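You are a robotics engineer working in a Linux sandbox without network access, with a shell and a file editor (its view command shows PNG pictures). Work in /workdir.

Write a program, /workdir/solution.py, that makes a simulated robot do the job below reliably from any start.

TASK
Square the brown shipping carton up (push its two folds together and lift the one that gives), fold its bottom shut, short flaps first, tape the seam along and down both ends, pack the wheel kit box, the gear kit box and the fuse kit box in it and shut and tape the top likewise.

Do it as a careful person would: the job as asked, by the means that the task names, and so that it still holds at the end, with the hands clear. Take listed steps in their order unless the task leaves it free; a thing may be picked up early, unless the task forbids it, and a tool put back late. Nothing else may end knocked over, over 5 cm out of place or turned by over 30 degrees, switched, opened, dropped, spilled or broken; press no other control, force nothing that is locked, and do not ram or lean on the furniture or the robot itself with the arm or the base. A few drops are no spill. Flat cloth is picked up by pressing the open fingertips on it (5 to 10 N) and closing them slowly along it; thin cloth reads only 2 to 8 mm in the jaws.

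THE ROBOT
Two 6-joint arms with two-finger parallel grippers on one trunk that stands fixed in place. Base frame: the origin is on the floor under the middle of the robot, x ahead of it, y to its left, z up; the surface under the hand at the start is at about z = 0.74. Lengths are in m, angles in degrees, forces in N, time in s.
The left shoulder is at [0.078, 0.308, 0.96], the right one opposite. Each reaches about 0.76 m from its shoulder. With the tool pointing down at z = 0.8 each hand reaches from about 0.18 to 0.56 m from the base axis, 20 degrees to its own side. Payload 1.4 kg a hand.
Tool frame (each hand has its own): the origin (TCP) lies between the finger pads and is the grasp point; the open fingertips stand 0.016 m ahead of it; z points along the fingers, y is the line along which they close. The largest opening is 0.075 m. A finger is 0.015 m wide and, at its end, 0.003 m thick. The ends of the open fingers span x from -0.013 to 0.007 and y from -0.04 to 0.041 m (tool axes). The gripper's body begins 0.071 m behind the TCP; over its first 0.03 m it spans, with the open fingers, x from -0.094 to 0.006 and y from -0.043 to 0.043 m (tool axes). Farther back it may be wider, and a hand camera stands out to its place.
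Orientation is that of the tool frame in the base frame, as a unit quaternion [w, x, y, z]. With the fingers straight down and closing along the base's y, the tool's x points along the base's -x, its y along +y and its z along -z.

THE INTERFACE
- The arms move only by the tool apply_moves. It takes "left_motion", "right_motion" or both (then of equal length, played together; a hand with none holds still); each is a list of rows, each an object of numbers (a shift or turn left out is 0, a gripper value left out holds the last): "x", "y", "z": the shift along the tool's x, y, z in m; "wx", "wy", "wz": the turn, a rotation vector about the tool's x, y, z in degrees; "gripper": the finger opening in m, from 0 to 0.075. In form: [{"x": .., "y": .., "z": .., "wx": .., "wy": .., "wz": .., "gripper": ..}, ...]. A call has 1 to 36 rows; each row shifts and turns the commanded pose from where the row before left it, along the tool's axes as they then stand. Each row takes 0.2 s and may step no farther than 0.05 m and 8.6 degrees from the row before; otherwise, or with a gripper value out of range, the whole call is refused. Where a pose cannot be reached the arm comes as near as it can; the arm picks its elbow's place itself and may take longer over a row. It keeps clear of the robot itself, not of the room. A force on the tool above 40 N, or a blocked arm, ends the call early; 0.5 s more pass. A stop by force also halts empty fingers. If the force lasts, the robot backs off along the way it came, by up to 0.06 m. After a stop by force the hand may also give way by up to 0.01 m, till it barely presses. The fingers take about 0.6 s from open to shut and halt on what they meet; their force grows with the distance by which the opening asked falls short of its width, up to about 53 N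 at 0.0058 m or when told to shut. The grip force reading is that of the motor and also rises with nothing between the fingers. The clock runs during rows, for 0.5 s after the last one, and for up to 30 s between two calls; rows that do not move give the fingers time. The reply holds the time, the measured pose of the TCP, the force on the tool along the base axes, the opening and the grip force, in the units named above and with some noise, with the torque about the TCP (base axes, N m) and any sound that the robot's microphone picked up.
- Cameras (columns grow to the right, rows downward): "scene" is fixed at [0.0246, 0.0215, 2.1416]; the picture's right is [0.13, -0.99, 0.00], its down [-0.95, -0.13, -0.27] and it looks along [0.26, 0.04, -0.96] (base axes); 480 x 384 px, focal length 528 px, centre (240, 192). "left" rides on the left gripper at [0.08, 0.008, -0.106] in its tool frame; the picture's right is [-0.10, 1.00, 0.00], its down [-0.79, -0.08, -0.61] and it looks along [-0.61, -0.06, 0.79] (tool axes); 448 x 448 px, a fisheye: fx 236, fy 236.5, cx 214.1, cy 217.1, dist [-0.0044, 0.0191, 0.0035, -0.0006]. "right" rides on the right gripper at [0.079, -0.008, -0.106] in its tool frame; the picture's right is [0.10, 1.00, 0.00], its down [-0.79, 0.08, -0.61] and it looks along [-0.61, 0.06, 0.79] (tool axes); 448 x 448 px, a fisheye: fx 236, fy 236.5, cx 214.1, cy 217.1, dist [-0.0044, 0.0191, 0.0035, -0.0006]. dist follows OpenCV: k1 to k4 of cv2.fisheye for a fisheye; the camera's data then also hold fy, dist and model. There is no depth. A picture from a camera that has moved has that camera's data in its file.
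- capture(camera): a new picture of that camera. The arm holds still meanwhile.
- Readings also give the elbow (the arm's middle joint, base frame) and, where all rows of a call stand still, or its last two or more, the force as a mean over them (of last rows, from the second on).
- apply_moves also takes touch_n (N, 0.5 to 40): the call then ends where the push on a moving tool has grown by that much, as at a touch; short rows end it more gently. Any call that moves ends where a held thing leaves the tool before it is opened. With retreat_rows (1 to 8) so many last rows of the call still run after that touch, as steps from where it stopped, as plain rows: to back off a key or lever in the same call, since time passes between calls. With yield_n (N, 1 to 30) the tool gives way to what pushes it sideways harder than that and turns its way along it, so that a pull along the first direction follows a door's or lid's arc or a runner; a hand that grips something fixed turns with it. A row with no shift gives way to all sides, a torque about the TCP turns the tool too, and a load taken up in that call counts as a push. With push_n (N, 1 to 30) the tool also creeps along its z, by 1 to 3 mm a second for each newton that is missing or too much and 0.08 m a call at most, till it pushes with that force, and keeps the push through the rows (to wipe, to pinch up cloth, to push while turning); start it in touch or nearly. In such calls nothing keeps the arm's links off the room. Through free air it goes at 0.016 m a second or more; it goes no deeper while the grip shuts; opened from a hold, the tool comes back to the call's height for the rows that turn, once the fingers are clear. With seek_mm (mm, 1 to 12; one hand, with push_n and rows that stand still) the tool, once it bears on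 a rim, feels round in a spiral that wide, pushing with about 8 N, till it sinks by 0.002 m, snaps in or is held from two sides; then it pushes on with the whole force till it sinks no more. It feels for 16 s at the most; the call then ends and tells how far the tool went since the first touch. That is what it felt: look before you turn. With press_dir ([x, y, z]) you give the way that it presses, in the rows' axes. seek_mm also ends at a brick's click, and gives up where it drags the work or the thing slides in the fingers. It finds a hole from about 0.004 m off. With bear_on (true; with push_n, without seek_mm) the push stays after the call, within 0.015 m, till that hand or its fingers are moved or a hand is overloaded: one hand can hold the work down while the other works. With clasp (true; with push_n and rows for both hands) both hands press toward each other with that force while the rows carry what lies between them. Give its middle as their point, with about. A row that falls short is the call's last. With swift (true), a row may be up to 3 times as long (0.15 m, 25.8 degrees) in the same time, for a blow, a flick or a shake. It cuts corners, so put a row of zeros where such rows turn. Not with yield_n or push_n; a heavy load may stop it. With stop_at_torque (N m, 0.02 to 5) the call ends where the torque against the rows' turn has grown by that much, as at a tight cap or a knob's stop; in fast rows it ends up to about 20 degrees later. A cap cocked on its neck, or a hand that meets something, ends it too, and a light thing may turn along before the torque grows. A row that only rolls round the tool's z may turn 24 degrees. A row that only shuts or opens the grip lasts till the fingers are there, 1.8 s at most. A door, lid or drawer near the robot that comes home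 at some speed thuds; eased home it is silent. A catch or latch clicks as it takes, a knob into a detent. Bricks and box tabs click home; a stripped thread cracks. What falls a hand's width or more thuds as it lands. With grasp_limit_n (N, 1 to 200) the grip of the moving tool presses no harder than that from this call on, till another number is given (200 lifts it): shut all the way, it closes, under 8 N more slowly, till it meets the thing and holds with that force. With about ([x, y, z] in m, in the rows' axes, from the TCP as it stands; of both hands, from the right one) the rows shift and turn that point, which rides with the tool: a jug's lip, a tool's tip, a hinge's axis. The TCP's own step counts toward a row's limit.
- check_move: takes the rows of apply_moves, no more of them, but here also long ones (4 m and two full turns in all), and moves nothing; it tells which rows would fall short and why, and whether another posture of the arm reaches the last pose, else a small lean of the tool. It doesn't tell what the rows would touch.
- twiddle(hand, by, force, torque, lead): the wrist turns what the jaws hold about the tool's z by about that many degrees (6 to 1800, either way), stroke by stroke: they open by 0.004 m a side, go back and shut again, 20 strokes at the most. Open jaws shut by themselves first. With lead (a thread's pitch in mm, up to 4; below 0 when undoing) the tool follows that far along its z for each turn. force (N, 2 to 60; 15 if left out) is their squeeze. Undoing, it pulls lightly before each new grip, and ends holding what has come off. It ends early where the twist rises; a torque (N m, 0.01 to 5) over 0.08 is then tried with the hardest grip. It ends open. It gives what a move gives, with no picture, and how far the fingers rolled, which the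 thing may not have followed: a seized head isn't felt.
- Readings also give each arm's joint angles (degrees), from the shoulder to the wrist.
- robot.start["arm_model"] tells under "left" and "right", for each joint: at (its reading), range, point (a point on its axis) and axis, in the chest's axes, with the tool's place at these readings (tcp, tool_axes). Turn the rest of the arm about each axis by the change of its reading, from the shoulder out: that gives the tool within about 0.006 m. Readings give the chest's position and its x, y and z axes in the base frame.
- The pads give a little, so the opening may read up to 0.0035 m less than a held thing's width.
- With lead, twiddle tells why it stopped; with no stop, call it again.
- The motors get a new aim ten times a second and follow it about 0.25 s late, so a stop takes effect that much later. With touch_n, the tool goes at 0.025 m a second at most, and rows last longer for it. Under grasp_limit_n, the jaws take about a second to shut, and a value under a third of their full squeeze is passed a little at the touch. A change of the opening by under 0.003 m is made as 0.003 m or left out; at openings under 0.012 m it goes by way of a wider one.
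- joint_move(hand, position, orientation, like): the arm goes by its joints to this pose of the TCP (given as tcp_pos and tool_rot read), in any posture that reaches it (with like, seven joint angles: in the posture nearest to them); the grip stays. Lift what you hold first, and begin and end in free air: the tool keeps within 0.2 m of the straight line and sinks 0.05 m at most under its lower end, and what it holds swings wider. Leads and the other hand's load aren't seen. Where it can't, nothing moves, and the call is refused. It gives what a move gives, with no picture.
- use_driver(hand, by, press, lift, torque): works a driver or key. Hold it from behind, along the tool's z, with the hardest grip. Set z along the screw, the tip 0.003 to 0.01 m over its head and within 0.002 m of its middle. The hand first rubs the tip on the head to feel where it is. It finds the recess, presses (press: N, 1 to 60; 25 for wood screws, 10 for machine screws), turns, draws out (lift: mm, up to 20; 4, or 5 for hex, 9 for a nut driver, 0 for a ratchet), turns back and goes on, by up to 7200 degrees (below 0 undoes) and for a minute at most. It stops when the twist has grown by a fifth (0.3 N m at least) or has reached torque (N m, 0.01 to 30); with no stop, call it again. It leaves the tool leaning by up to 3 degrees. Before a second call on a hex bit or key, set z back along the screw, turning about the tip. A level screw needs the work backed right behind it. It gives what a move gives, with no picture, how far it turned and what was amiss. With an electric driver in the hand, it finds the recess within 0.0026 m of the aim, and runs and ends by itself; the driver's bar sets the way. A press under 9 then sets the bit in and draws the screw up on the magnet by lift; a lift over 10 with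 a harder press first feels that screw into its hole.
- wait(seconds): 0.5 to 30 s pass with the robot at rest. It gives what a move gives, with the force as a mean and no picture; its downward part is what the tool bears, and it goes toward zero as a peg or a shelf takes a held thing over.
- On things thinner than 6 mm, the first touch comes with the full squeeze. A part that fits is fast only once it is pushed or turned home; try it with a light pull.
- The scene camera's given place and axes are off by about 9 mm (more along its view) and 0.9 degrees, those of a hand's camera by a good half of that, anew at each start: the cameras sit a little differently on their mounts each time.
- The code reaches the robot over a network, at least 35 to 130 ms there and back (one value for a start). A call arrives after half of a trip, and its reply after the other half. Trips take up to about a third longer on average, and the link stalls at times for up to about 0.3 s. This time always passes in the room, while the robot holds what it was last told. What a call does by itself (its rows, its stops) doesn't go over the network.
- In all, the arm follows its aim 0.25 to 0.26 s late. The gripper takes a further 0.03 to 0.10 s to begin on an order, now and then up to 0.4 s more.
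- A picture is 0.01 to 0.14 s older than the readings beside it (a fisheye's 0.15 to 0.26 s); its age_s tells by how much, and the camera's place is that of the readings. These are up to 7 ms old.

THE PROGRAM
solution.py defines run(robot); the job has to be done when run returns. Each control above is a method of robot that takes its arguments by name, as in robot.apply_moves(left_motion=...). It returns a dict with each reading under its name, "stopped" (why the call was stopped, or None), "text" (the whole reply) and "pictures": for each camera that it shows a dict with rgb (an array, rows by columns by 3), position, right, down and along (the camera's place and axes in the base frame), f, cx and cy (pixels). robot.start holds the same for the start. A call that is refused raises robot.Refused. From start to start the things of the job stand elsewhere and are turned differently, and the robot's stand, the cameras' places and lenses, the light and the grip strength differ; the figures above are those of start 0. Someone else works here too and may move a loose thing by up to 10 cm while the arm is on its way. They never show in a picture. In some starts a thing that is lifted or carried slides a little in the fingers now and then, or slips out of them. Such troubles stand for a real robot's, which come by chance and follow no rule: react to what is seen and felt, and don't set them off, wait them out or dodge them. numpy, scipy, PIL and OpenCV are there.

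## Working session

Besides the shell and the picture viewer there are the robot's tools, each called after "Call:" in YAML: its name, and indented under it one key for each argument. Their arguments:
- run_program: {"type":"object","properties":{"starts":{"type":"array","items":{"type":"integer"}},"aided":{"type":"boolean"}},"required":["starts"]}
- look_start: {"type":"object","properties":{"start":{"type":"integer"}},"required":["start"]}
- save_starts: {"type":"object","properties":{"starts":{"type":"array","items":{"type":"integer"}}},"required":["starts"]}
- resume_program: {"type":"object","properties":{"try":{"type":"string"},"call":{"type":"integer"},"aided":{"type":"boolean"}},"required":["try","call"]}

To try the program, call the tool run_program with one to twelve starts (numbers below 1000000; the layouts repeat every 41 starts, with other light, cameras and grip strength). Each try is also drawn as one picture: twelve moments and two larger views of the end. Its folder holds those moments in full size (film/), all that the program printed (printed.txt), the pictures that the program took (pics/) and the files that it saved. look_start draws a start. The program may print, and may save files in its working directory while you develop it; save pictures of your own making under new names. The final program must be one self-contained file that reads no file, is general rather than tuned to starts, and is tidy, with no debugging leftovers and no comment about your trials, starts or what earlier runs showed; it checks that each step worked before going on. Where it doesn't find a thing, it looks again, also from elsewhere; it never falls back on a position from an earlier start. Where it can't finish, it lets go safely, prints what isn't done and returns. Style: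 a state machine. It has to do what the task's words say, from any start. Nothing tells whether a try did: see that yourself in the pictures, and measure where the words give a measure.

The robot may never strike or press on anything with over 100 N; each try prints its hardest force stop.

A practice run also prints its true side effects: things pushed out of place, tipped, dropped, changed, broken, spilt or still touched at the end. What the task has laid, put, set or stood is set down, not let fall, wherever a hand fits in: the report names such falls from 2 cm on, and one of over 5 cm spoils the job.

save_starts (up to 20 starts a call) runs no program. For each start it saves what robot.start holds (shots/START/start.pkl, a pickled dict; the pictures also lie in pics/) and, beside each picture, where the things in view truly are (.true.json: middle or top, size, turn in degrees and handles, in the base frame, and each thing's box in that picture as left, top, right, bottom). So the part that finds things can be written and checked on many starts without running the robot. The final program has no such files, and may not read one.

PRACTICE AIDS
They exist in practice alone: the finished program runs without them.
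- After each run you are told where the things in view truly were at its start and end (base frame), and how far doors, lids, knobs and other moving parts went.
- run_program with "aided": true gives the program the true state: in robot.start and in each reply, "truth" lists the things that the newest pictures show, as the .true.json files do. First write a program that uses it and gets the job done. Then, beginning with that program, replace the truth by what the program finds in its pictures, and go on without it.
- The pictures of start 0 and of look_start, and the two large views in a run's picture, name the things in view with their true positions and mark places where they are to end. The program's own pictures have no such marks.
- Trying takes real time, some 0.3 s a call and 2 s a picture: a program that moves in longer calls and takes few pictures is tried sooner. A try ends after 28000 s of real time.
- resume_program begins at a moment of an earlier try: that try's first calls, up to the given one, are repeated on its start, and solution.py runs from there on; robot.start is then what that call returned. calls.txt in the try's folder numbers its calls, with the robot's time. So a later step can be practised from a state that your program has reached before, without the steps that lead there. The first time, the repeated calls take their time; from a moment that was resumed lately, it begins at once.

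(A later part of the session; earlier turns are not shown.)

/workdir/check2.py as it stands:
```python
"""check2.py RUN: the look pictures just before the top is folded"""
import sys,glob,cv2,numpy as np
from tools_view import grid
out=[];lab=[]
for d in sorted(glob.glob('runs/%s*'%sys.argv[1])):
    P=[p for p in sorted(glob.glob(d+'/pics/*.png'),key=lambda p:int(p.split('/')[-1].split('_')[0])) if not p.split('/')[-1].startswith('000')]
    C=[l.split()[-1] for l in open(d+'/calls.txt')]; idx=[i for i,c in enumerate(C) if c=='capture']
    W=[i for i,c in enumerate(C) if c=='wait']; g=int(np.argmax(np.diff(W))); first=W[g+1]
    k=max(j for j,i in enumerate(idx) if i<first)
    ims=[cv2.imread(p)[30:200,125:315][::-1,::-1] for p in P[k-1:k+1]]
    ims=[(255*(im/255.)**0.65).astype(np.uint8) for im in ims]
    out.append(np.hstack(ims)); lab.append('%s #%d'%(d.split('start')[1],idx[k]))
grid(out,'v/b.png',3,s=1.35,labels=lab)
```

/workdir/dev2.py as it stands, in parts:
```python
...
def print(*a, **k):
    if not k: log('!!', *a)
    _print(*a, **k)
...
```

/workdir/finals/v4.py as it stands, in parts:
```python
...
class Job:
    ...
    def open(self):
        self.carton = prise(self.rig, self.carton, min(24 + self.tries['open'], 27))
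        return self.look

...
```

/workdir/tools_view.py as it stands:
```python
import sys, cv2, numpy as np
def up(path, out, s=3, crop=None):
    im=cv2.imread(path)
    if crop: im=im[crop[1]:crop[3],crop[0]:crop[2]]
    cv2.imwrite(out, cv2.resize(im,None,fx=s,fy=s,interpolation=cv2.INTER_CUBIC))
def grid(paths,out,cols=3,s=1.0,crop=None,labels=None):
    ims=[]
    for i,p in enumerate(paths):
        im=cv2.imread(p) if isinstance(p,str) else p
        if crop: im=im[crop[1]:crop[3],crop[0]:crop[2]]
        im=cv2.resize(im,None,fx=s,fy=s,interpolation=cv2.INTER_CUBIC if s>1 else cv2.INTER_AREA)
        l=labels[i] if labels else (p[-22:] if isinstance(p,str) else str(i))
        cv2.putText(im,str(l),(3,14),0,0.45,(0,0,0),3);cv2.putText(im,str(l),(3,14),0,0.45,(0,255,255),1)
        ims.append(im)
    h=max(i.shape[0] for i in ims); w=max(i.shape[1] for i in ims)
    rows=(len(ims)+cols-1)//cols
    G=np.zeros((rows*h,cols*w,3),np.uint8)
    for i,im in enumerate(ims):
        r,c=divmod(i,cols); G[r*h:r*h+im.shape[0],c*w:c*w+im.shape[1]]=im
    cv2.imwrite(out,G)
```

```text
truly, at the start (base frame, m): brown shipping carton middle [0.421, -0.17, 0.742], turned -84.0 degrees; wheel kit box middle [0.475, 0.185, 0.765], turned -90.0 degrees; brown shipping carton inside top [0.377, -0.175, 0.818], turned -84.0 degrees; gear kit box middle [0.567, 0.185, 0.768], turned -90.0 degrees; fuse kit box middle [0.387, 0.185, 0.762], turned -90.0 degrees; oak board middle [0.4, 0.44, 0.865], turned -90.0 degrees; brown shipping carton left bottom flap middle [0.333, -0.144, 0.748], turned to 0.0 degrees (shut 90.0, open 0.0); brown shipping carton front bottom flap middle [0.333, -0.179, 0.742], turned to 0.0 degrees (shut 90.0, open 0.0); brown shipping carton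 left wall middle [0.418, -0.135, 0.748], turned to 2.0 degrees (shut 90.0, open 0.0); brown shipping carton left top flap middle [0.502, -0.127, 0.748], turned to 0.0 degrees (shut 90.0, open 0.0); brown shipping carton front top flap middle [0.51, -0.161, 0.742], turned to 0.0 degrees (shut 90.0, open 0.0); brown shipping carton back bottom flap middle [0.348, -0.328, 0.751], turned to 0.0 degrees (shut 90.0, open 0.0); brown shipping carton back wall middle [0.437, -0.319, 0.751], turned to 178.0 degrees (shut 90.0, open 0.0); brown shipping carton back top flap middle [0.525, -0.31, 0.751], turned to 0.0 degrees (shut 90.0, open 0.0); battery lead middle [0.494, 0.623, 0.854], turned -90.0 degrees; sanding block middle [0.56, 0.4, 0.865], turned -90.0 degrees
truly, at the end (base frame, m): brown shipping carton middle [0.496, -0.09, 0.792], turned -49.0 degrees; brown shipping carton left top flap middle [0.391, -0.085, 0.839], turned to 90.1 degrees (shut 90.0, open 0.0); brown shipping carton back top flap middle [0.41, -0.167, 0.843], turned to 90.3 degrees (shut 90.0, open 0.0); brown shipping carton front top flap middle [0.467, -0.115, 0.843], turned to 90.3 degrees (shut 90.0, open 0.0); brown shipping carton left wall middle [0.365, -0.057, 0.792], turned to 89.2 degrees (shut 90.0, open 0.0); brown shipping carton right top flap middle [0.487, -0.197, 0.839], turned to 90.0 degrees (shut 90.0, open 0.0); brown shipping carton back wall middle [0.382, -0.192, 0.792], turned to 90.8 degrees (shut 90.0, open 0.0); brown shipping carton right wall middle [0.513, -0.225, 0.792], turned to 89.2 degrees (shut 90.0, open 0.0); order board middle [0.475, 0.185, 0.744], turned -90.0 degrees; carton leaflet middle [0.74, 0.04, 0.873], turned -90.0 degrees
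truly, parts that move: brown shipping carton left bottom flap turns from 90 (shut) to 0 (open) degrees: 0 at the start, 0 to 162.9 on the way, 89.7 at the end; brown shipping carton front bottom flap turns from 90 (shut) to 0 (open) degrees: 0 at the start, -1.5 to 90.5 on the way, 90 at the end; brown shipping carton left wall turns from 90 (shut) to 0 (open) degrees: 2 at the start, 2 to 135 on the way, 89.2 at the end; brown shipping carton left top flap turns from 90 (shut) to 0 (open) degrees: 0 at the start, 0 to 146.3 on the way, 90.1 at the end; brown shipping carton front top flap turns from 90 (shut) to 0 (open) degrees: 0 at the start, -1.1 to 90.3 on the way, 90.3 at the end; brown shipping carton back bottom flap turns from 90 (shut) to 0 (open) degrees: 0 at the start, -4.9 to 90.5 on the way, 90 at the end; brown shipping carton back wall turns from 90 (shut) to 0 (open) degrees: 178 at the start, 45 to 178 on the way, 90.8 at the end; brown shipping carton back top flap turns from 90 (shut) to 0 (open) degrees: 0 at the start, -1.4 to 90.3 on the way, 90.3 at the end
pack: the wheel kit box is no longer where it was

start 237: the program ran to its end; ended at 1092 s after 487 calls; force stops 0; side effects: none; picture: runs/085_start237/film.png
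truly, at the start (base frame, m): brown shipping carton middle [0.425, -0.16, 0.742], turned -90.0 degrees; wheel kit box middle [0.425, 0.185, 0.765], turned -90.0 degrees; brown shipping carton inside top [0.38, -0.16, 0.818], turned -90.0 degrees; gear kit box middle [0.517, 0.185, 0.768], turned -90.0 degrees; fuse kit box middle [0.337, 0.185, 0.762], turned -90.0 degrees; oak board middle [0.35, 0.44, 0.865], turned -90.0 degrees; brown shipping carton back bottom flap middle [0.336, -0.31, 0.751], turned to 0.0 degrees (shut 90.0, open 0.0); brown shipping carton back wall middle [0.425, -0.31, 0.751], turned to 178.0 degrees (shut 90.0, open 0.0); sanding block middle [0.51, 0.4, 0.865], turned -90.0 degrees; battery lead middle [0.444, 0.623, 0.854], turned -90.0 degrees; brown shipping carton front bottom flap middle [0.336, -0.16, 0.742], turned to 0.0 degrees (shut 90.0, open 0.0); battery lead middle [0.48, 0.623, 0.854], turned -90.0 degrees; brown shipping carton left bottom flap middle [0.34, -0.125, 0.748], turned to 0.0 degrees (shut 90.0, open 0.0); brown shipping carton back top flap middle [0.514, -0.31, 0.751], turned to 0.0 degrees (shut 90.0, open 0.0); brown shipping carton left wall middle [0.425, -0.125, 0.748], turned to 2.0 degrees (shut 90.0, open 0.0); red tape gun middle [0.43, -0.52, 0.769], turned 10.0 degrees
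truly, at the end (base frame, m): brown shipping carton middle [0.508, -0.09, 0.792], turned -46.0 degrees; brown shipping carton left top flap middle [0.402, -0.09, 0.839], turned to 90.0 degrees (shut 90.0, open 0.0); brown shipping carton back top flap middle [0.425, -0.171, 0.843], turned to 90.3 degrees (shut 90.0, open 0.0); brown shipping carton front top flap middle [0.48, -0.116, 0.843], turned to 90.3 degrees (shut 90.0, open 0.0); brown shipping carton left wall middle [0.375, -0.063, 0.792], turned to 89.3 degrees (shut 90.0, open 0.0); brown shipping carton right top flap middle [0.503, -0.197, 0.839], turned to 90.0 degrees (shut 90.0, open 0.0); brown shipping carton back wall middle [0.398, -0.197, 0.792], turned to 90.7 degrees (shut 90.0, open 0.0); brown shipping carton right wall middle [0.53, -0.225, 0.792], turned to 89.3 degrees (shut 90.0, open 0.0); order board middle [0.425, 0.185, 0.744], turned -90.0 degrees; carton leaflet middle [0.71, 0.03, 0.873], turned -90.0 degrees; red tape gun middle [0.425, -0.533, 0.769], turned 7.0 degrees
truly, parts that move: brown shipping carton back bottom flap turns from 90 (shut) to 0 (open) degrees: 0 at the start, -2.2 to 90.5 on the way, 90 at the end; brown shipping carton back wall turns from 90 (shut) to 0 (open) degrees: 178 at the start, 45 to 178 on the way, 90.7 at the end; brown shipping carton front bottom flap turns from 90 (shut) to 0 (open) degrees: 0 at the start, -1.4 to 90.5 on the way, 90 at the end; brown shipping carton left bottom flap turns from 90 (shut) to 0 (open) degrees: 0 at the start, 0 to 162.5 on the way, 89.7 at the end; brown shipping carton back top flap turns from 90 (shut) to 0 (open) degrees: 0 at the start, -1 to 90.3 on the way, 90.3 at the end; brown shipping carton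 left wall turns from 90 (shut) to 0 (open) degrees: 2 at the start, 2 to 135 on the way, 89.3 at the end; brown shipping carton front top flap turns from 90 (shut) to 0 (open) degrees: 0 at the start, -0.8 to 90.3 on the way, 90.3 at the end; brown shipping carton left top flap turns from 90 (shut) to 0 (open) degrees: 0 at the start, 0 to 146.3 on the way, 90 at the end

start 242: the program ran to its end; ended at 1232 s after 541 calls; force stops 0; side effects: none; picture: runs/085_start242/film.png
truly, at the start (base frame, m): brown shipping carton middle [0.517, -0.184, 0.742], turned -99.0 degrees; wheel kit box middle [0.475, 0.185, 0.765], turned -90.0 degrees; brown shipping carton inside top [0.473, -0.177, 0.818], turned -99.0 degrees; gear kit box middle [0.567, 0.185, 0.768], turned -90.0 degrees; fuse kit box middle [0.387, 0.185, 0.762], turned -90.0 degrees; oak board middle [0.4, 0.44, 0.865], turned -90.0 degrees; battery lead middle [0.494, 0.623, 0.854], turned -90.0 degrees; sanding block middle [0.56, 0.4, 0.865], turned -90.0 degrees; brown shipping carton front bottom flap middle [0.429, -0.17, 0.742], turned to 0.0 degrees (shut 90.0, open 0.0); brown shipping carton left bottom flap middle [0.439, -0.136, 0.748], turned to 0.0 degrees (shut 90.0, open 0.0); brown shipping carton back bottom flap middle [0.405, -0.318, 0.751], turned to 0.0 degrees (shut 90.0, open 0.0); battery lead middle [0.53, 0.623, 0.854], turned -90.0 degrees; brown shipping carton left wall middle [0.522, -0.15, 0.748], turned to 2.0 degrees (shut 90.0, open 0.0); brown shipping carton back wall middle [0.492, -0.332, 0.751], turned to 178.0 degrees (shut 90.0, open 0.0); order board middle [0.475, 0.185, 0.744], turned -90.0 degrees; brown shipping carton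 left top flap middle [0.606, -0.164, 0.748], turned to 0.0 degrees (shut 90.0, open 0.0)
truly, at the end (base frame, m): brown shipping carton middle [0.511, -0.095, 0.792], turned -45.0 degrees; brown shipping carton left top flap middle [0.406, -0.097, 0.839], turned to 90.0 degrees (shut 90.0, open 0.0); brown shipping carton back top flap middle [0.431, -0.178, 0.843], turned to 90.3 degrees (shut 90.0, open 0.0); brown shipping carton front top flap middle [0.484, -0.122, 0.843], turned to 90.3 degrees (shut 90.0, open 0.0); brown shipping carton left wall middle [0.379, -0.07, 0.792], turned to 89.3 degrees (shut 90.0, open 0.0); brown shipping carton right top flap middle [0.509, -0.202, 0.839], turned to 90.0 degrees (shut 90.0, open 0.0); brown shipping carton back wall middle [0.404, -0.204, 0.792], turned to 90.7 degrees (shut 90.0, open 0.0); brown shipping carton right wall middle [0.536, -0.229, 0.792], turned to 89.3 degrees (shut 90.0, open 0.0); order board middle [0.475, 0.185, 0.744], turned -90.0 degrees; carton leaflet middle [0.756, 0.048, 0.873], turned -90.0 degrees
truly, parts that move: brown shipping carton front bottom flap turns from 90 (shut) to 0 (open) degrees: 0 at the start, -1.1 to 90.5 on the way, 90 at the end; brown shipping carton left bottom flap turns from 90 (shut) to 0 (open) degrees: 0 at the start, 0 to 162.9 on the way, 89.7 at the end; brown shipping carton back bottom flap turns from 90 (shut) to 0 (open) degrees: 0 at the start, -1.9 to 90.5 on the way, 90 at the end; brown shipping carton left wall turns from 90 (shut) to 0 (open) degrees: 2 at the start, 2 to 135 on the way, 89.3 at the end; brown shipping carton back wall turns from 90 (shut) to 0 (open) degrees: 178 at the start, 45 to 178 on the way, 90.7 at the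 end; brown shipping carton left top flap turns from 90 (shut) to 0 (open) degrees: 0 at the start, 0 to 146.3 on the way, 90 at the end; brown shipping carton back top flap turns from 90 (shut) to 0 (open) degrees: 0 at the start, -2 to 90.3 on the way, 90.3 at the end; brown shipping carton front top flap turns from 90 (shut) to 0 (open) degrees: 0 at the start, -0.6 to 90.3 on the way, 90.3 at the end
pack: the wheel kit box is no longer where it was
```

```bash
cd /workdir; cat check.py; python3 check.py 085; python3 check2.py 085
```

```text
"""check.py RUN: the two inspection pictures of every inspection of unaided runs"""
import sys,glob,cv2,numpy as np
from tools_view import grid
out=[];lab=[]
for d in sorted(glob.glob('runs/%s*'%sys.argv[1])):
    P=[p for p in sorted(glob.glob(d+'/pics/*.png'),key=lambda p:int(p.split('/')[-1].split('_')[0])) if not p.split('/')[-1].startswith('000')]
    C=[l.split()[-1] for l in open(d+'/calls.txt')]; idx=[i for i,c in enumerate(C) if c=='capture']; assert len(idx)==len(P),(d,len(idx),len(P))
    for k in range(2,len(P)-1):
        if 'left' in P[k] and 'right' in P[k+1] and idx[k+1]-idx[k]==2 and idx[k-1]-idx[k-2]==1:
            a,b=(cv2.imread(p)[c[0]:c[1],c[2]:c[3]][::-1,::-1] for p,c in zip(P[k:k+2],((15,185,135,325),(15,185,135,325))))
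            out.append(np.hstack([a,b])); lab.append('%s #%d'%(d.split('start')[1],idx[k]))
grid(out,'v/a.png',4,s=float(sys.argv[2]) if len(sys.argv)>2 else 1.0,labels=lab)
```

View /workdir/v/a.png

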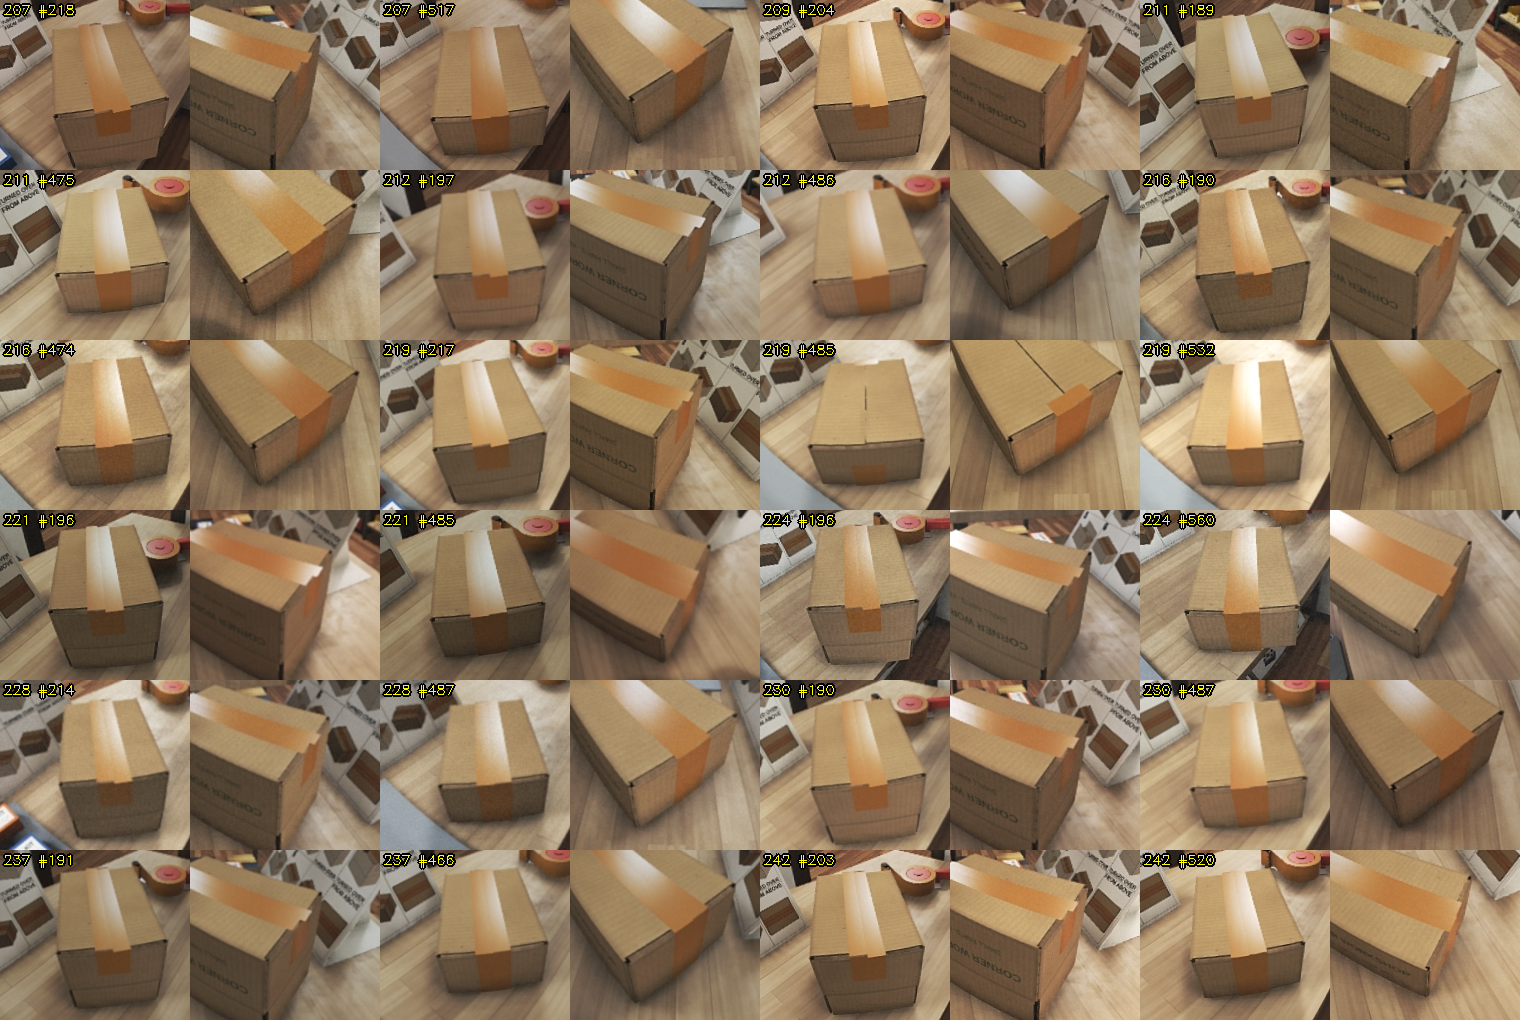

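View /workdir/v/b.png

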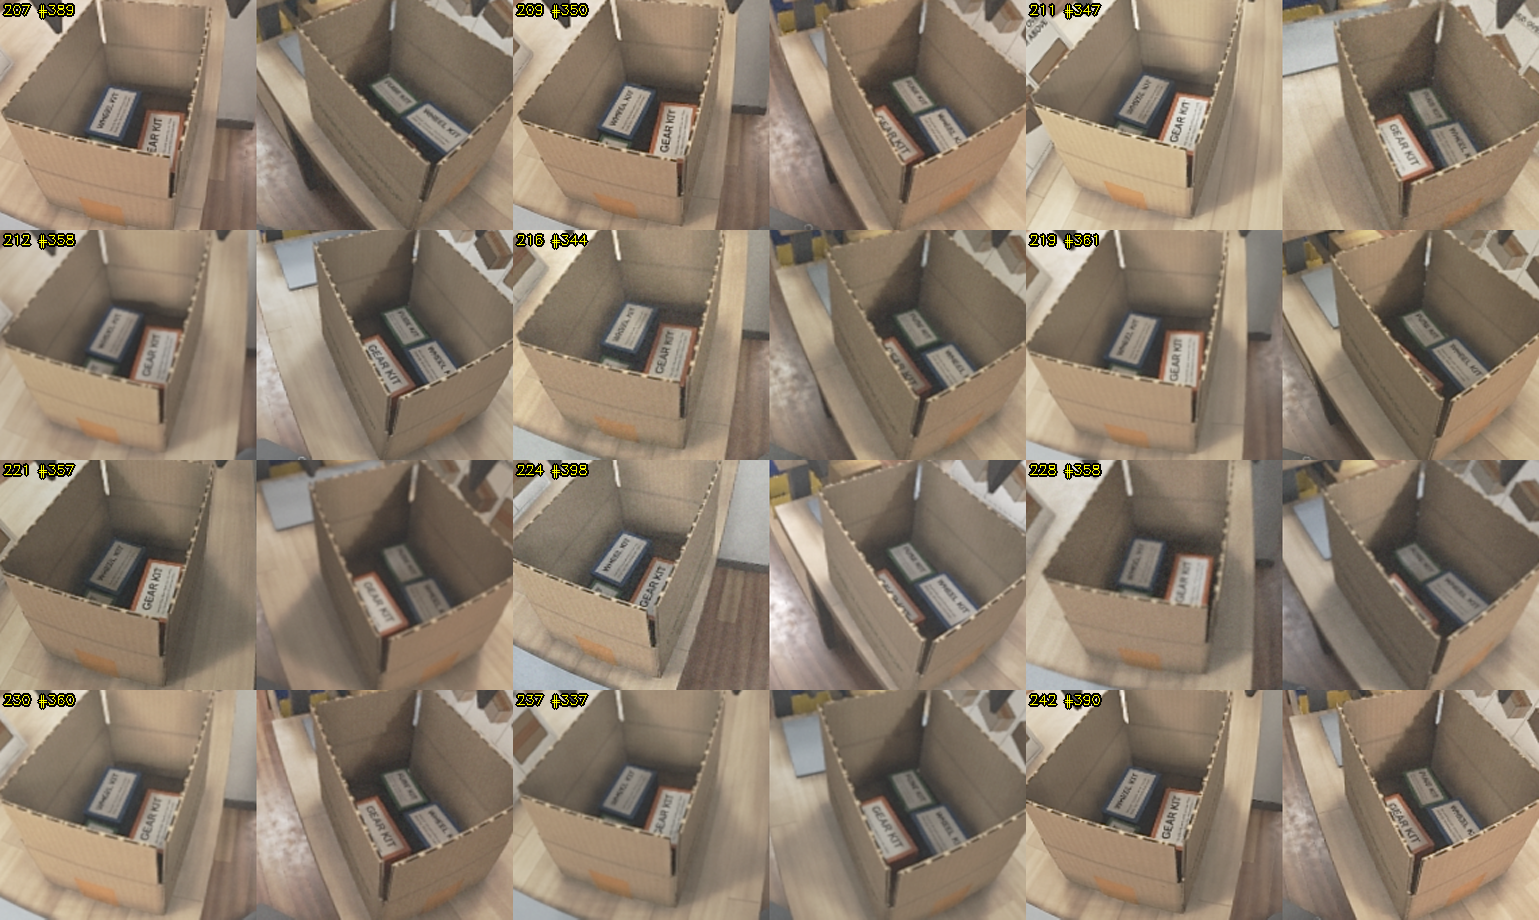

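```bash
cd /workdir && cat > cl.py <<'EOF'
"""cl.py RUN_startN a b : calls with durations and picture names"""
import glob,sys
d='runs/'+sys.argv[1]
P=[p.split('/')[-1][:-4] for p in sorted(glob.glob(d+'/pics/*.png'),key=lambda p:int(p.split('/')[-1].split('_')[0])) if not p.split('/')[-1].startswith('000')]
k=0; t0=0; out=[]
for l in (l.split() for l in open(d+'/calls.txt')):
    t=float(l[1]); n=int(l[0])
    if l[-1]=='capture': s=P[k]; k+=1
    else: s='%.1f'%(t-t0)+{'joint_move':'J','wait':'W'}.get(l[-1],'')
    t0=t
    if int(sys.argv[2])<=n<=int(sys.argv[3]): out.append('%d:%s'%(n,s))
print(' '.join(out))
EOF
python3 cl.py 085_start209 415 480; echo; python3 cl.py 085_start224 250 345
```

```text
415:1.2 416:0.9 417:1.0 418:1.2 419:1.0 420:4.6W 421:2.6 422:2.9 423:472_left 424:473_right 425:6.4 426:2.8 427:1.4 428:3.5 429:478_right 430:2.6 431:1.6 432:481_right 433:2.5 434:1.1 435:1.8 436:0.8 437:1.5 438:1.0 439:1.1 440:1.0 441:3.1 442:491_right 443:4.4 444:1.6 445:495_right 446:2.6 447:1.1 448:2.8 449:6.8 450:500_right 451:3.4 452:2.4 453:0.7J 454:0.8J 455:3.0 456:506_left 457:507_right 458:5.4 459:2.8 460:1.3 461:3.0 462:512_right 463:5.0 464:1.3 465:2.8 466:516_left 467:517_right 468:5.3 469:2.8 470:1.3 471:4.2 472:523_right 473:3.7 474:1.4 475:4.0 476:527_left 477:528_right 478:4.9 479:2.8 480:1.3

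250:292_right 251:6.0 252:3.3 253:295_left 254:3.2 255:2.3 256:298_left 257:2.7 258:5.6 259:1.4 260:2.8 261:3.1 262:305_left 263:306_right 264:5.8 265:3.2 266:309_left 267:3.3 268:2.2 269:312_left 270:2.7 271:2.2 272:4.3 273:0.9 274:1.6 275:1.9 276:1.2 277:1.6 278:4.1 279:4.0 280:324_right 281:2.7 282:2.2 283:327_right 284:2.7 285:2.4 286:5.2 287:3.0 288:1.1 289:1.5 290:1.5 291:1.0 292:1.3 293:1.8 294:5.6 295:340_left 296:341_right 297:5.2 298:3.2 299:344_left 300:3.0 301:2.3 302:347_left 303:2.6 304:1.9 305:4.9 306:0.9 307:1.6 308:1.0 309:2.8 310:0.9J 311:0.7J 312:1.3 313:2.4 314:3.2 315:1.6 316:0.8 317:1.4 318:1.6 319:3.2 320:366_left 321:367_right 322:5.5 323:3.3 324:370_left 325:2.9 326:372_left 327:4.0 328:374_left 329:4.1 330:2.2 331:378_left 332:2.7 333:2.5 334:1.4 335:0.9 336:1.7 337:1.0 338:1.2 339:1.7 340:4.1 341:3.8 342:389_right 343:2.6 344:2.2 345:392_right
```

```bash
cd /workdir && python3 -c "
from tools_view import grid
a='runs/085_start209/pics/';b='runs/085_start224/pics/'
n=[a+x+'.png' for x in '491_right 495_right 500_right 512_right 523_right'.split()]+[b+x+'.png' for x in '295_left 298_left 309_left 312_left 344_left 347_left 370_left 372_left 374_left 378_left'.split()]
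grid(n,'v/a.png',5,s=0.8,labels=[x[14:17]+x[22:-4] for x in n])
"
```

```text
(no output)
```

View /workdir/v/a.png

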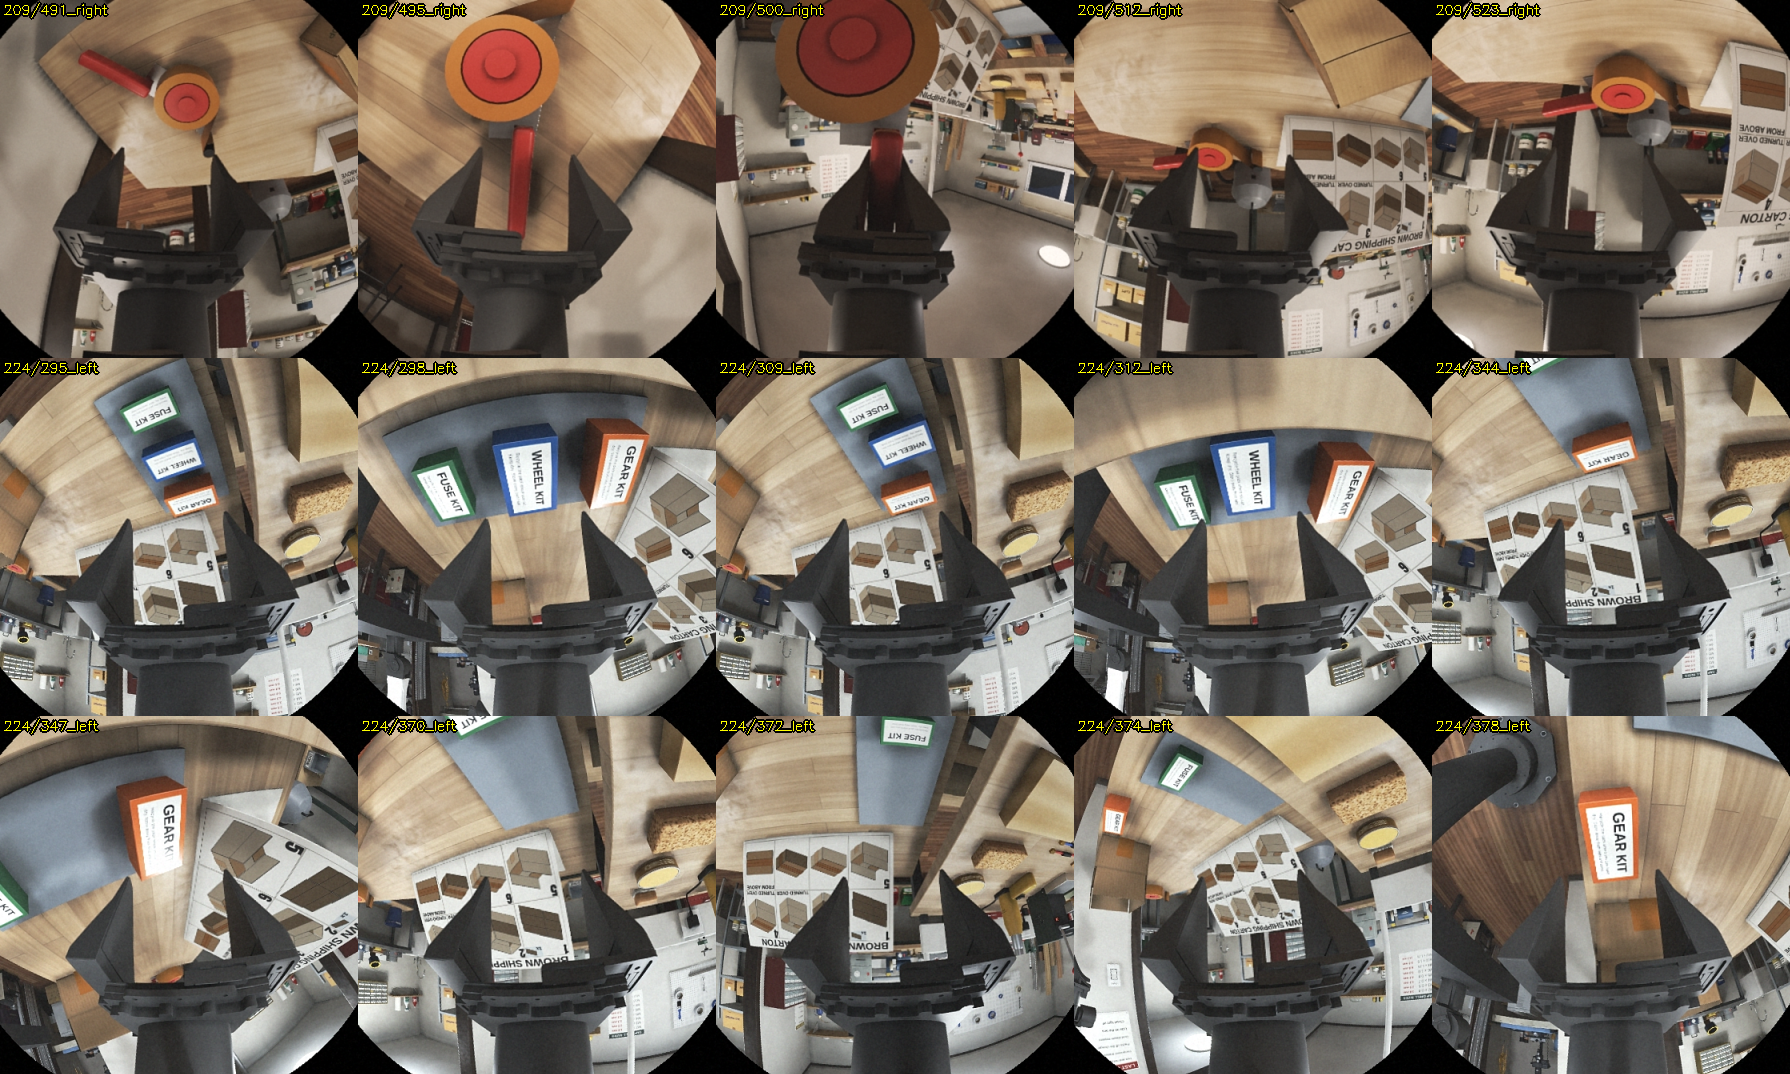

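View /workdir/runs/085_start209/film.png

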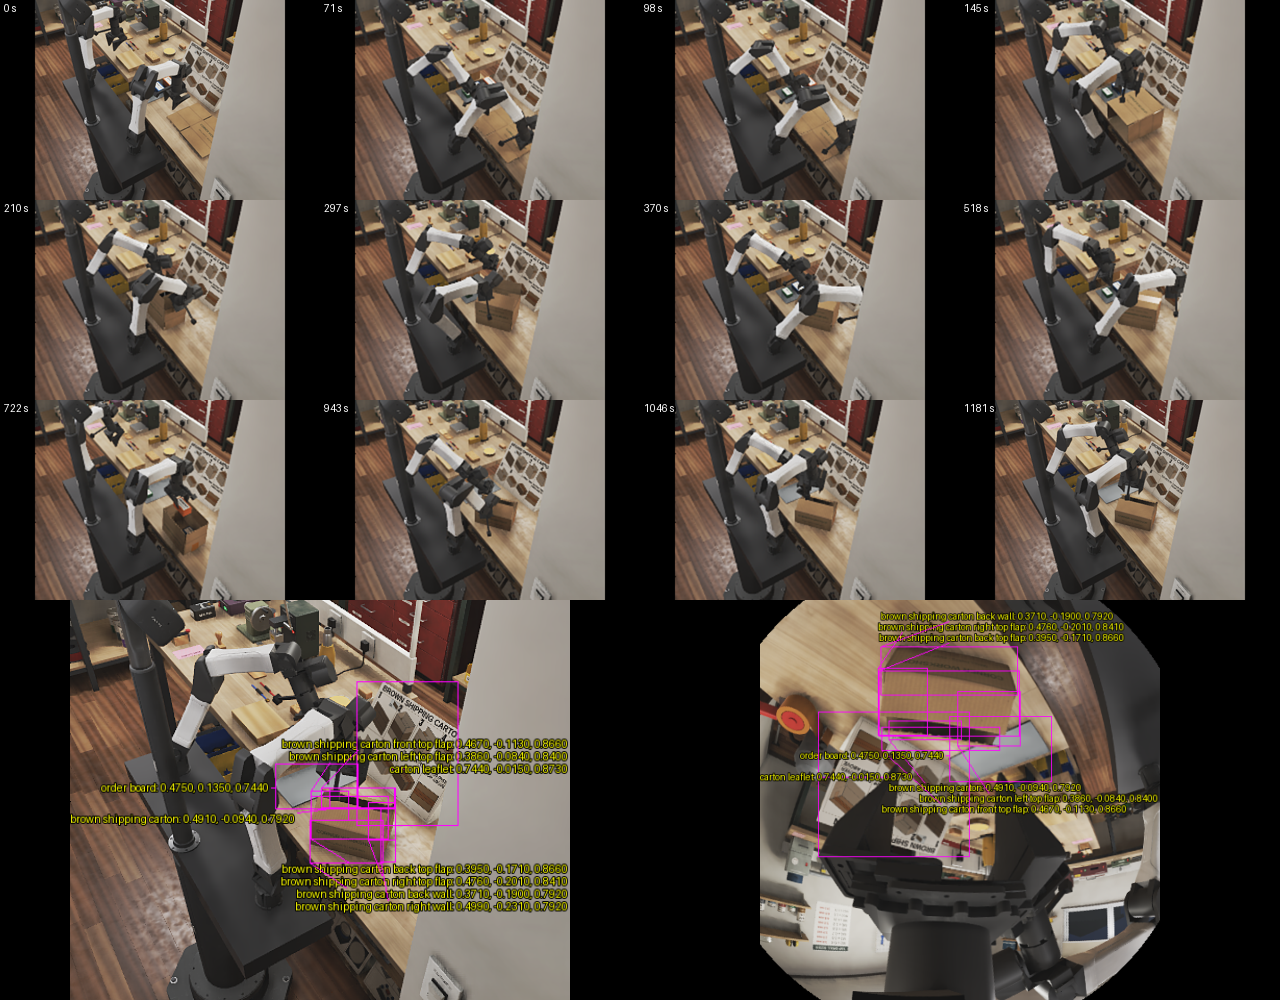

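```bash
cd /workdir && export OMP_NUM_THREADS=1 && sed -n 1,177p src/a_arms.py | grep -n -E "^def |^class |JOINT_RANGE|^TIP" ; sed -n '/^def down/,/^def /p;/^def touch/,/^def /p;/^def inverse/,/^def /p' src/a_arms.py
```

```text
26:def unit(v):
31:def turned(degrees):
35:def rot(axis, degrees):
39:def rotvec(R):
43:def sin(degrees):
47:def cos(degrees):
51:def heading(degrees):
55:def azimuth(v):
59:def wrap(degrees, period=360):
63:def down(yaw=0.0, pitch=0.0, side=0.0):
68:class Pose:
105:class Trouble(Exception):
113:TIP = (0, 0, 0.016)
114:JOINT_RANGE = np.array([[-148, 148], [-88, 118], [29, 174], [-87.5, 87.5], [3, 177], [-117, 117]])
125:def shoulder(hand):
129:def links(hand, q):
143:def forward(hand, q):
147:def inverse(hand, pose):
162:    margin = min((q - JOINT_RANGE[:, 0]).min(), (JOINT_RANGE[:, 1] - q).min(), (UPPER_ARM + FOREARM - span) * 1000)
166:def bending(hand, q, wrench):
174:def touch(point, R, local=TIP, force=(0, 0, 0)):
def down(yaw=0.0, pitch=0.0, side=0.0):
    """Fingers down, then leaning to the left by side and forward by pitch, then turned by yaw."""
    return rot(Z, yaw) @ rot(Y, -pitch) @ rot(X, side) @ DOWN


class Pose:
    """A place and an orientation; as a goal of the tool, also the wrench (about the TCP) that it is to bear there."""

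    def __init__(self, p, R, wrench=None):
        self.p, self.R = np.asarray(p, float), R
        self.wrench = np.zeros(6) if wrench is None else wrench

    def __matmul__(self, other):
        return Pose(self.at(other.p), self.R @ other.R, (other.wrench.reshape(2, 3) @ self.R.T).ravel())

    def key(self, **goals):
        """The hands' goals, given in these axes, in those of the base."""
        return {hand: self @ goal for hand, goal in goals.items()}

    def inverse(self):
        return Pose(-self.p @ self.R, self.R.T)

    def at(self, local):
        return self.p + np.asarray(local, float) @ self.R.T

    def local(self, points):
        return (points - self.p) @ self.R

    def loaded(self, point, force):
        return Pose(self.p, self.R, self.wrench + np.r_[force, np.cross(point - self.p, force)])

    def shifted(self, by):
        return Pose(self.p + by, self.R, self.wrench)

    def free(self):
        return Pose(self.p, self.R)

    def toward(self, other, t):
        return Pose(self.p + t * (other.p - self.p), self.R @ turned(t * rotvec(self.R.T @ other.R)),
                    self.wrench + t * (other.wrench - self.wrench))


class Trouble(Exception):
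    """A step did not go as planned."""


# ---------------------------------------------------------------- the arms

HANDS = ('left', 'right')
SIDE = {'left': 1, 'right': -1}
TIP = (0, 0, 0.016)
JOINT_RANGE = np.array([[-148, 148], [-88, 118], [29, 174], [-87.5, 87.5], [3, 177], [-117, 117]])
UPPER_ARM, FOREARM, FOREARM_BEND, WRIST = 0.264, 0.25224, 13.76, 0.0738
HAND = np.array([0.044, 0.0, 0.1667])
HAND_WEIGHT, HAND_CENTRE = 12.0, (-0.035, 0, -0.125)
SOFTNESS = np.degrees(1 / np.array([70.0, 68.0, 65.0, 13.0, 12.0, 10.0]))  # of the motors, degrees per N m
GIVE = np.array([0.07, 0.07, 0.07, 1.0, 1.0, 1.0])  # behind the motors, unseen in the readings
FRICTION = np.array([0.36, 0.95, 0.95, 1.05, 0.85, 0.82])  # degrees by which a moving joint trails
PLAY = np.array([0.15, 0.05, 0.0, 0.2, 0.26, 0.38])
SAG = np.array([0.0, 0.0, 0.25, 0.0, 0.0, 0.0])


def shoulder(hand):
def inverse(hand, pose):
    """Joint angles for a tool pose, and by how many degrees they stay within their ranges."""
    s = -SIDE[hand]
    w = pose.at(-HAND) - shoulder(hand)
    yaw = azimuth(w)
    pitch, a, b = Rotation.from_matrix(rot(Z, -yaw) @ pose.R).as_euler('YXZ', degrees=True)
    if pitch < -30:
        pitch += 360
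    out = math.hypot(w[0], w[1]) - 0.02 - WRIST * sin(pitch)
    up = w[2] - WRIST * cos(pitch)
    span = math.hypot(out, up)
    bend = math.acos(np.clip((span ** 2 - UPPER_ARM ** 2 - FOREARM ** 2) / (2 * UPPER_ARM * FOREARM), -1, 1))
    lift = math.atan2(out, up) - math.atan2(FOREARM * math.sin(bend), UPPER_ARM + FOREARM * math.cos(bend))
    q = np.array([s * yaw, math.degrees(lift), math.degrees(bend) + FOREARM_BEND, 0.0, 90 + s * a, s * b])
    q[3] = pitch - q[1] - q[2]
    margin = min((q - JOINT_RANGE[:, 0]).min(), (JOINT_RANGE[:, 1] - q).min(), (UPPER_ARM + FOREARM - span) * 1000)
    return q, margin


def bending(hand, q, wrench):
def touch(point, R, local=TIP, force=(0, 0, 0)):
    """The goal at which the tool's own point `local` lies at `point` and bears `force` there."""
    point = np.asarray(point, float)
    return Pose(point - R @ np.asarray(local, float), R).loaded(point, np.asarray(force, float))
```

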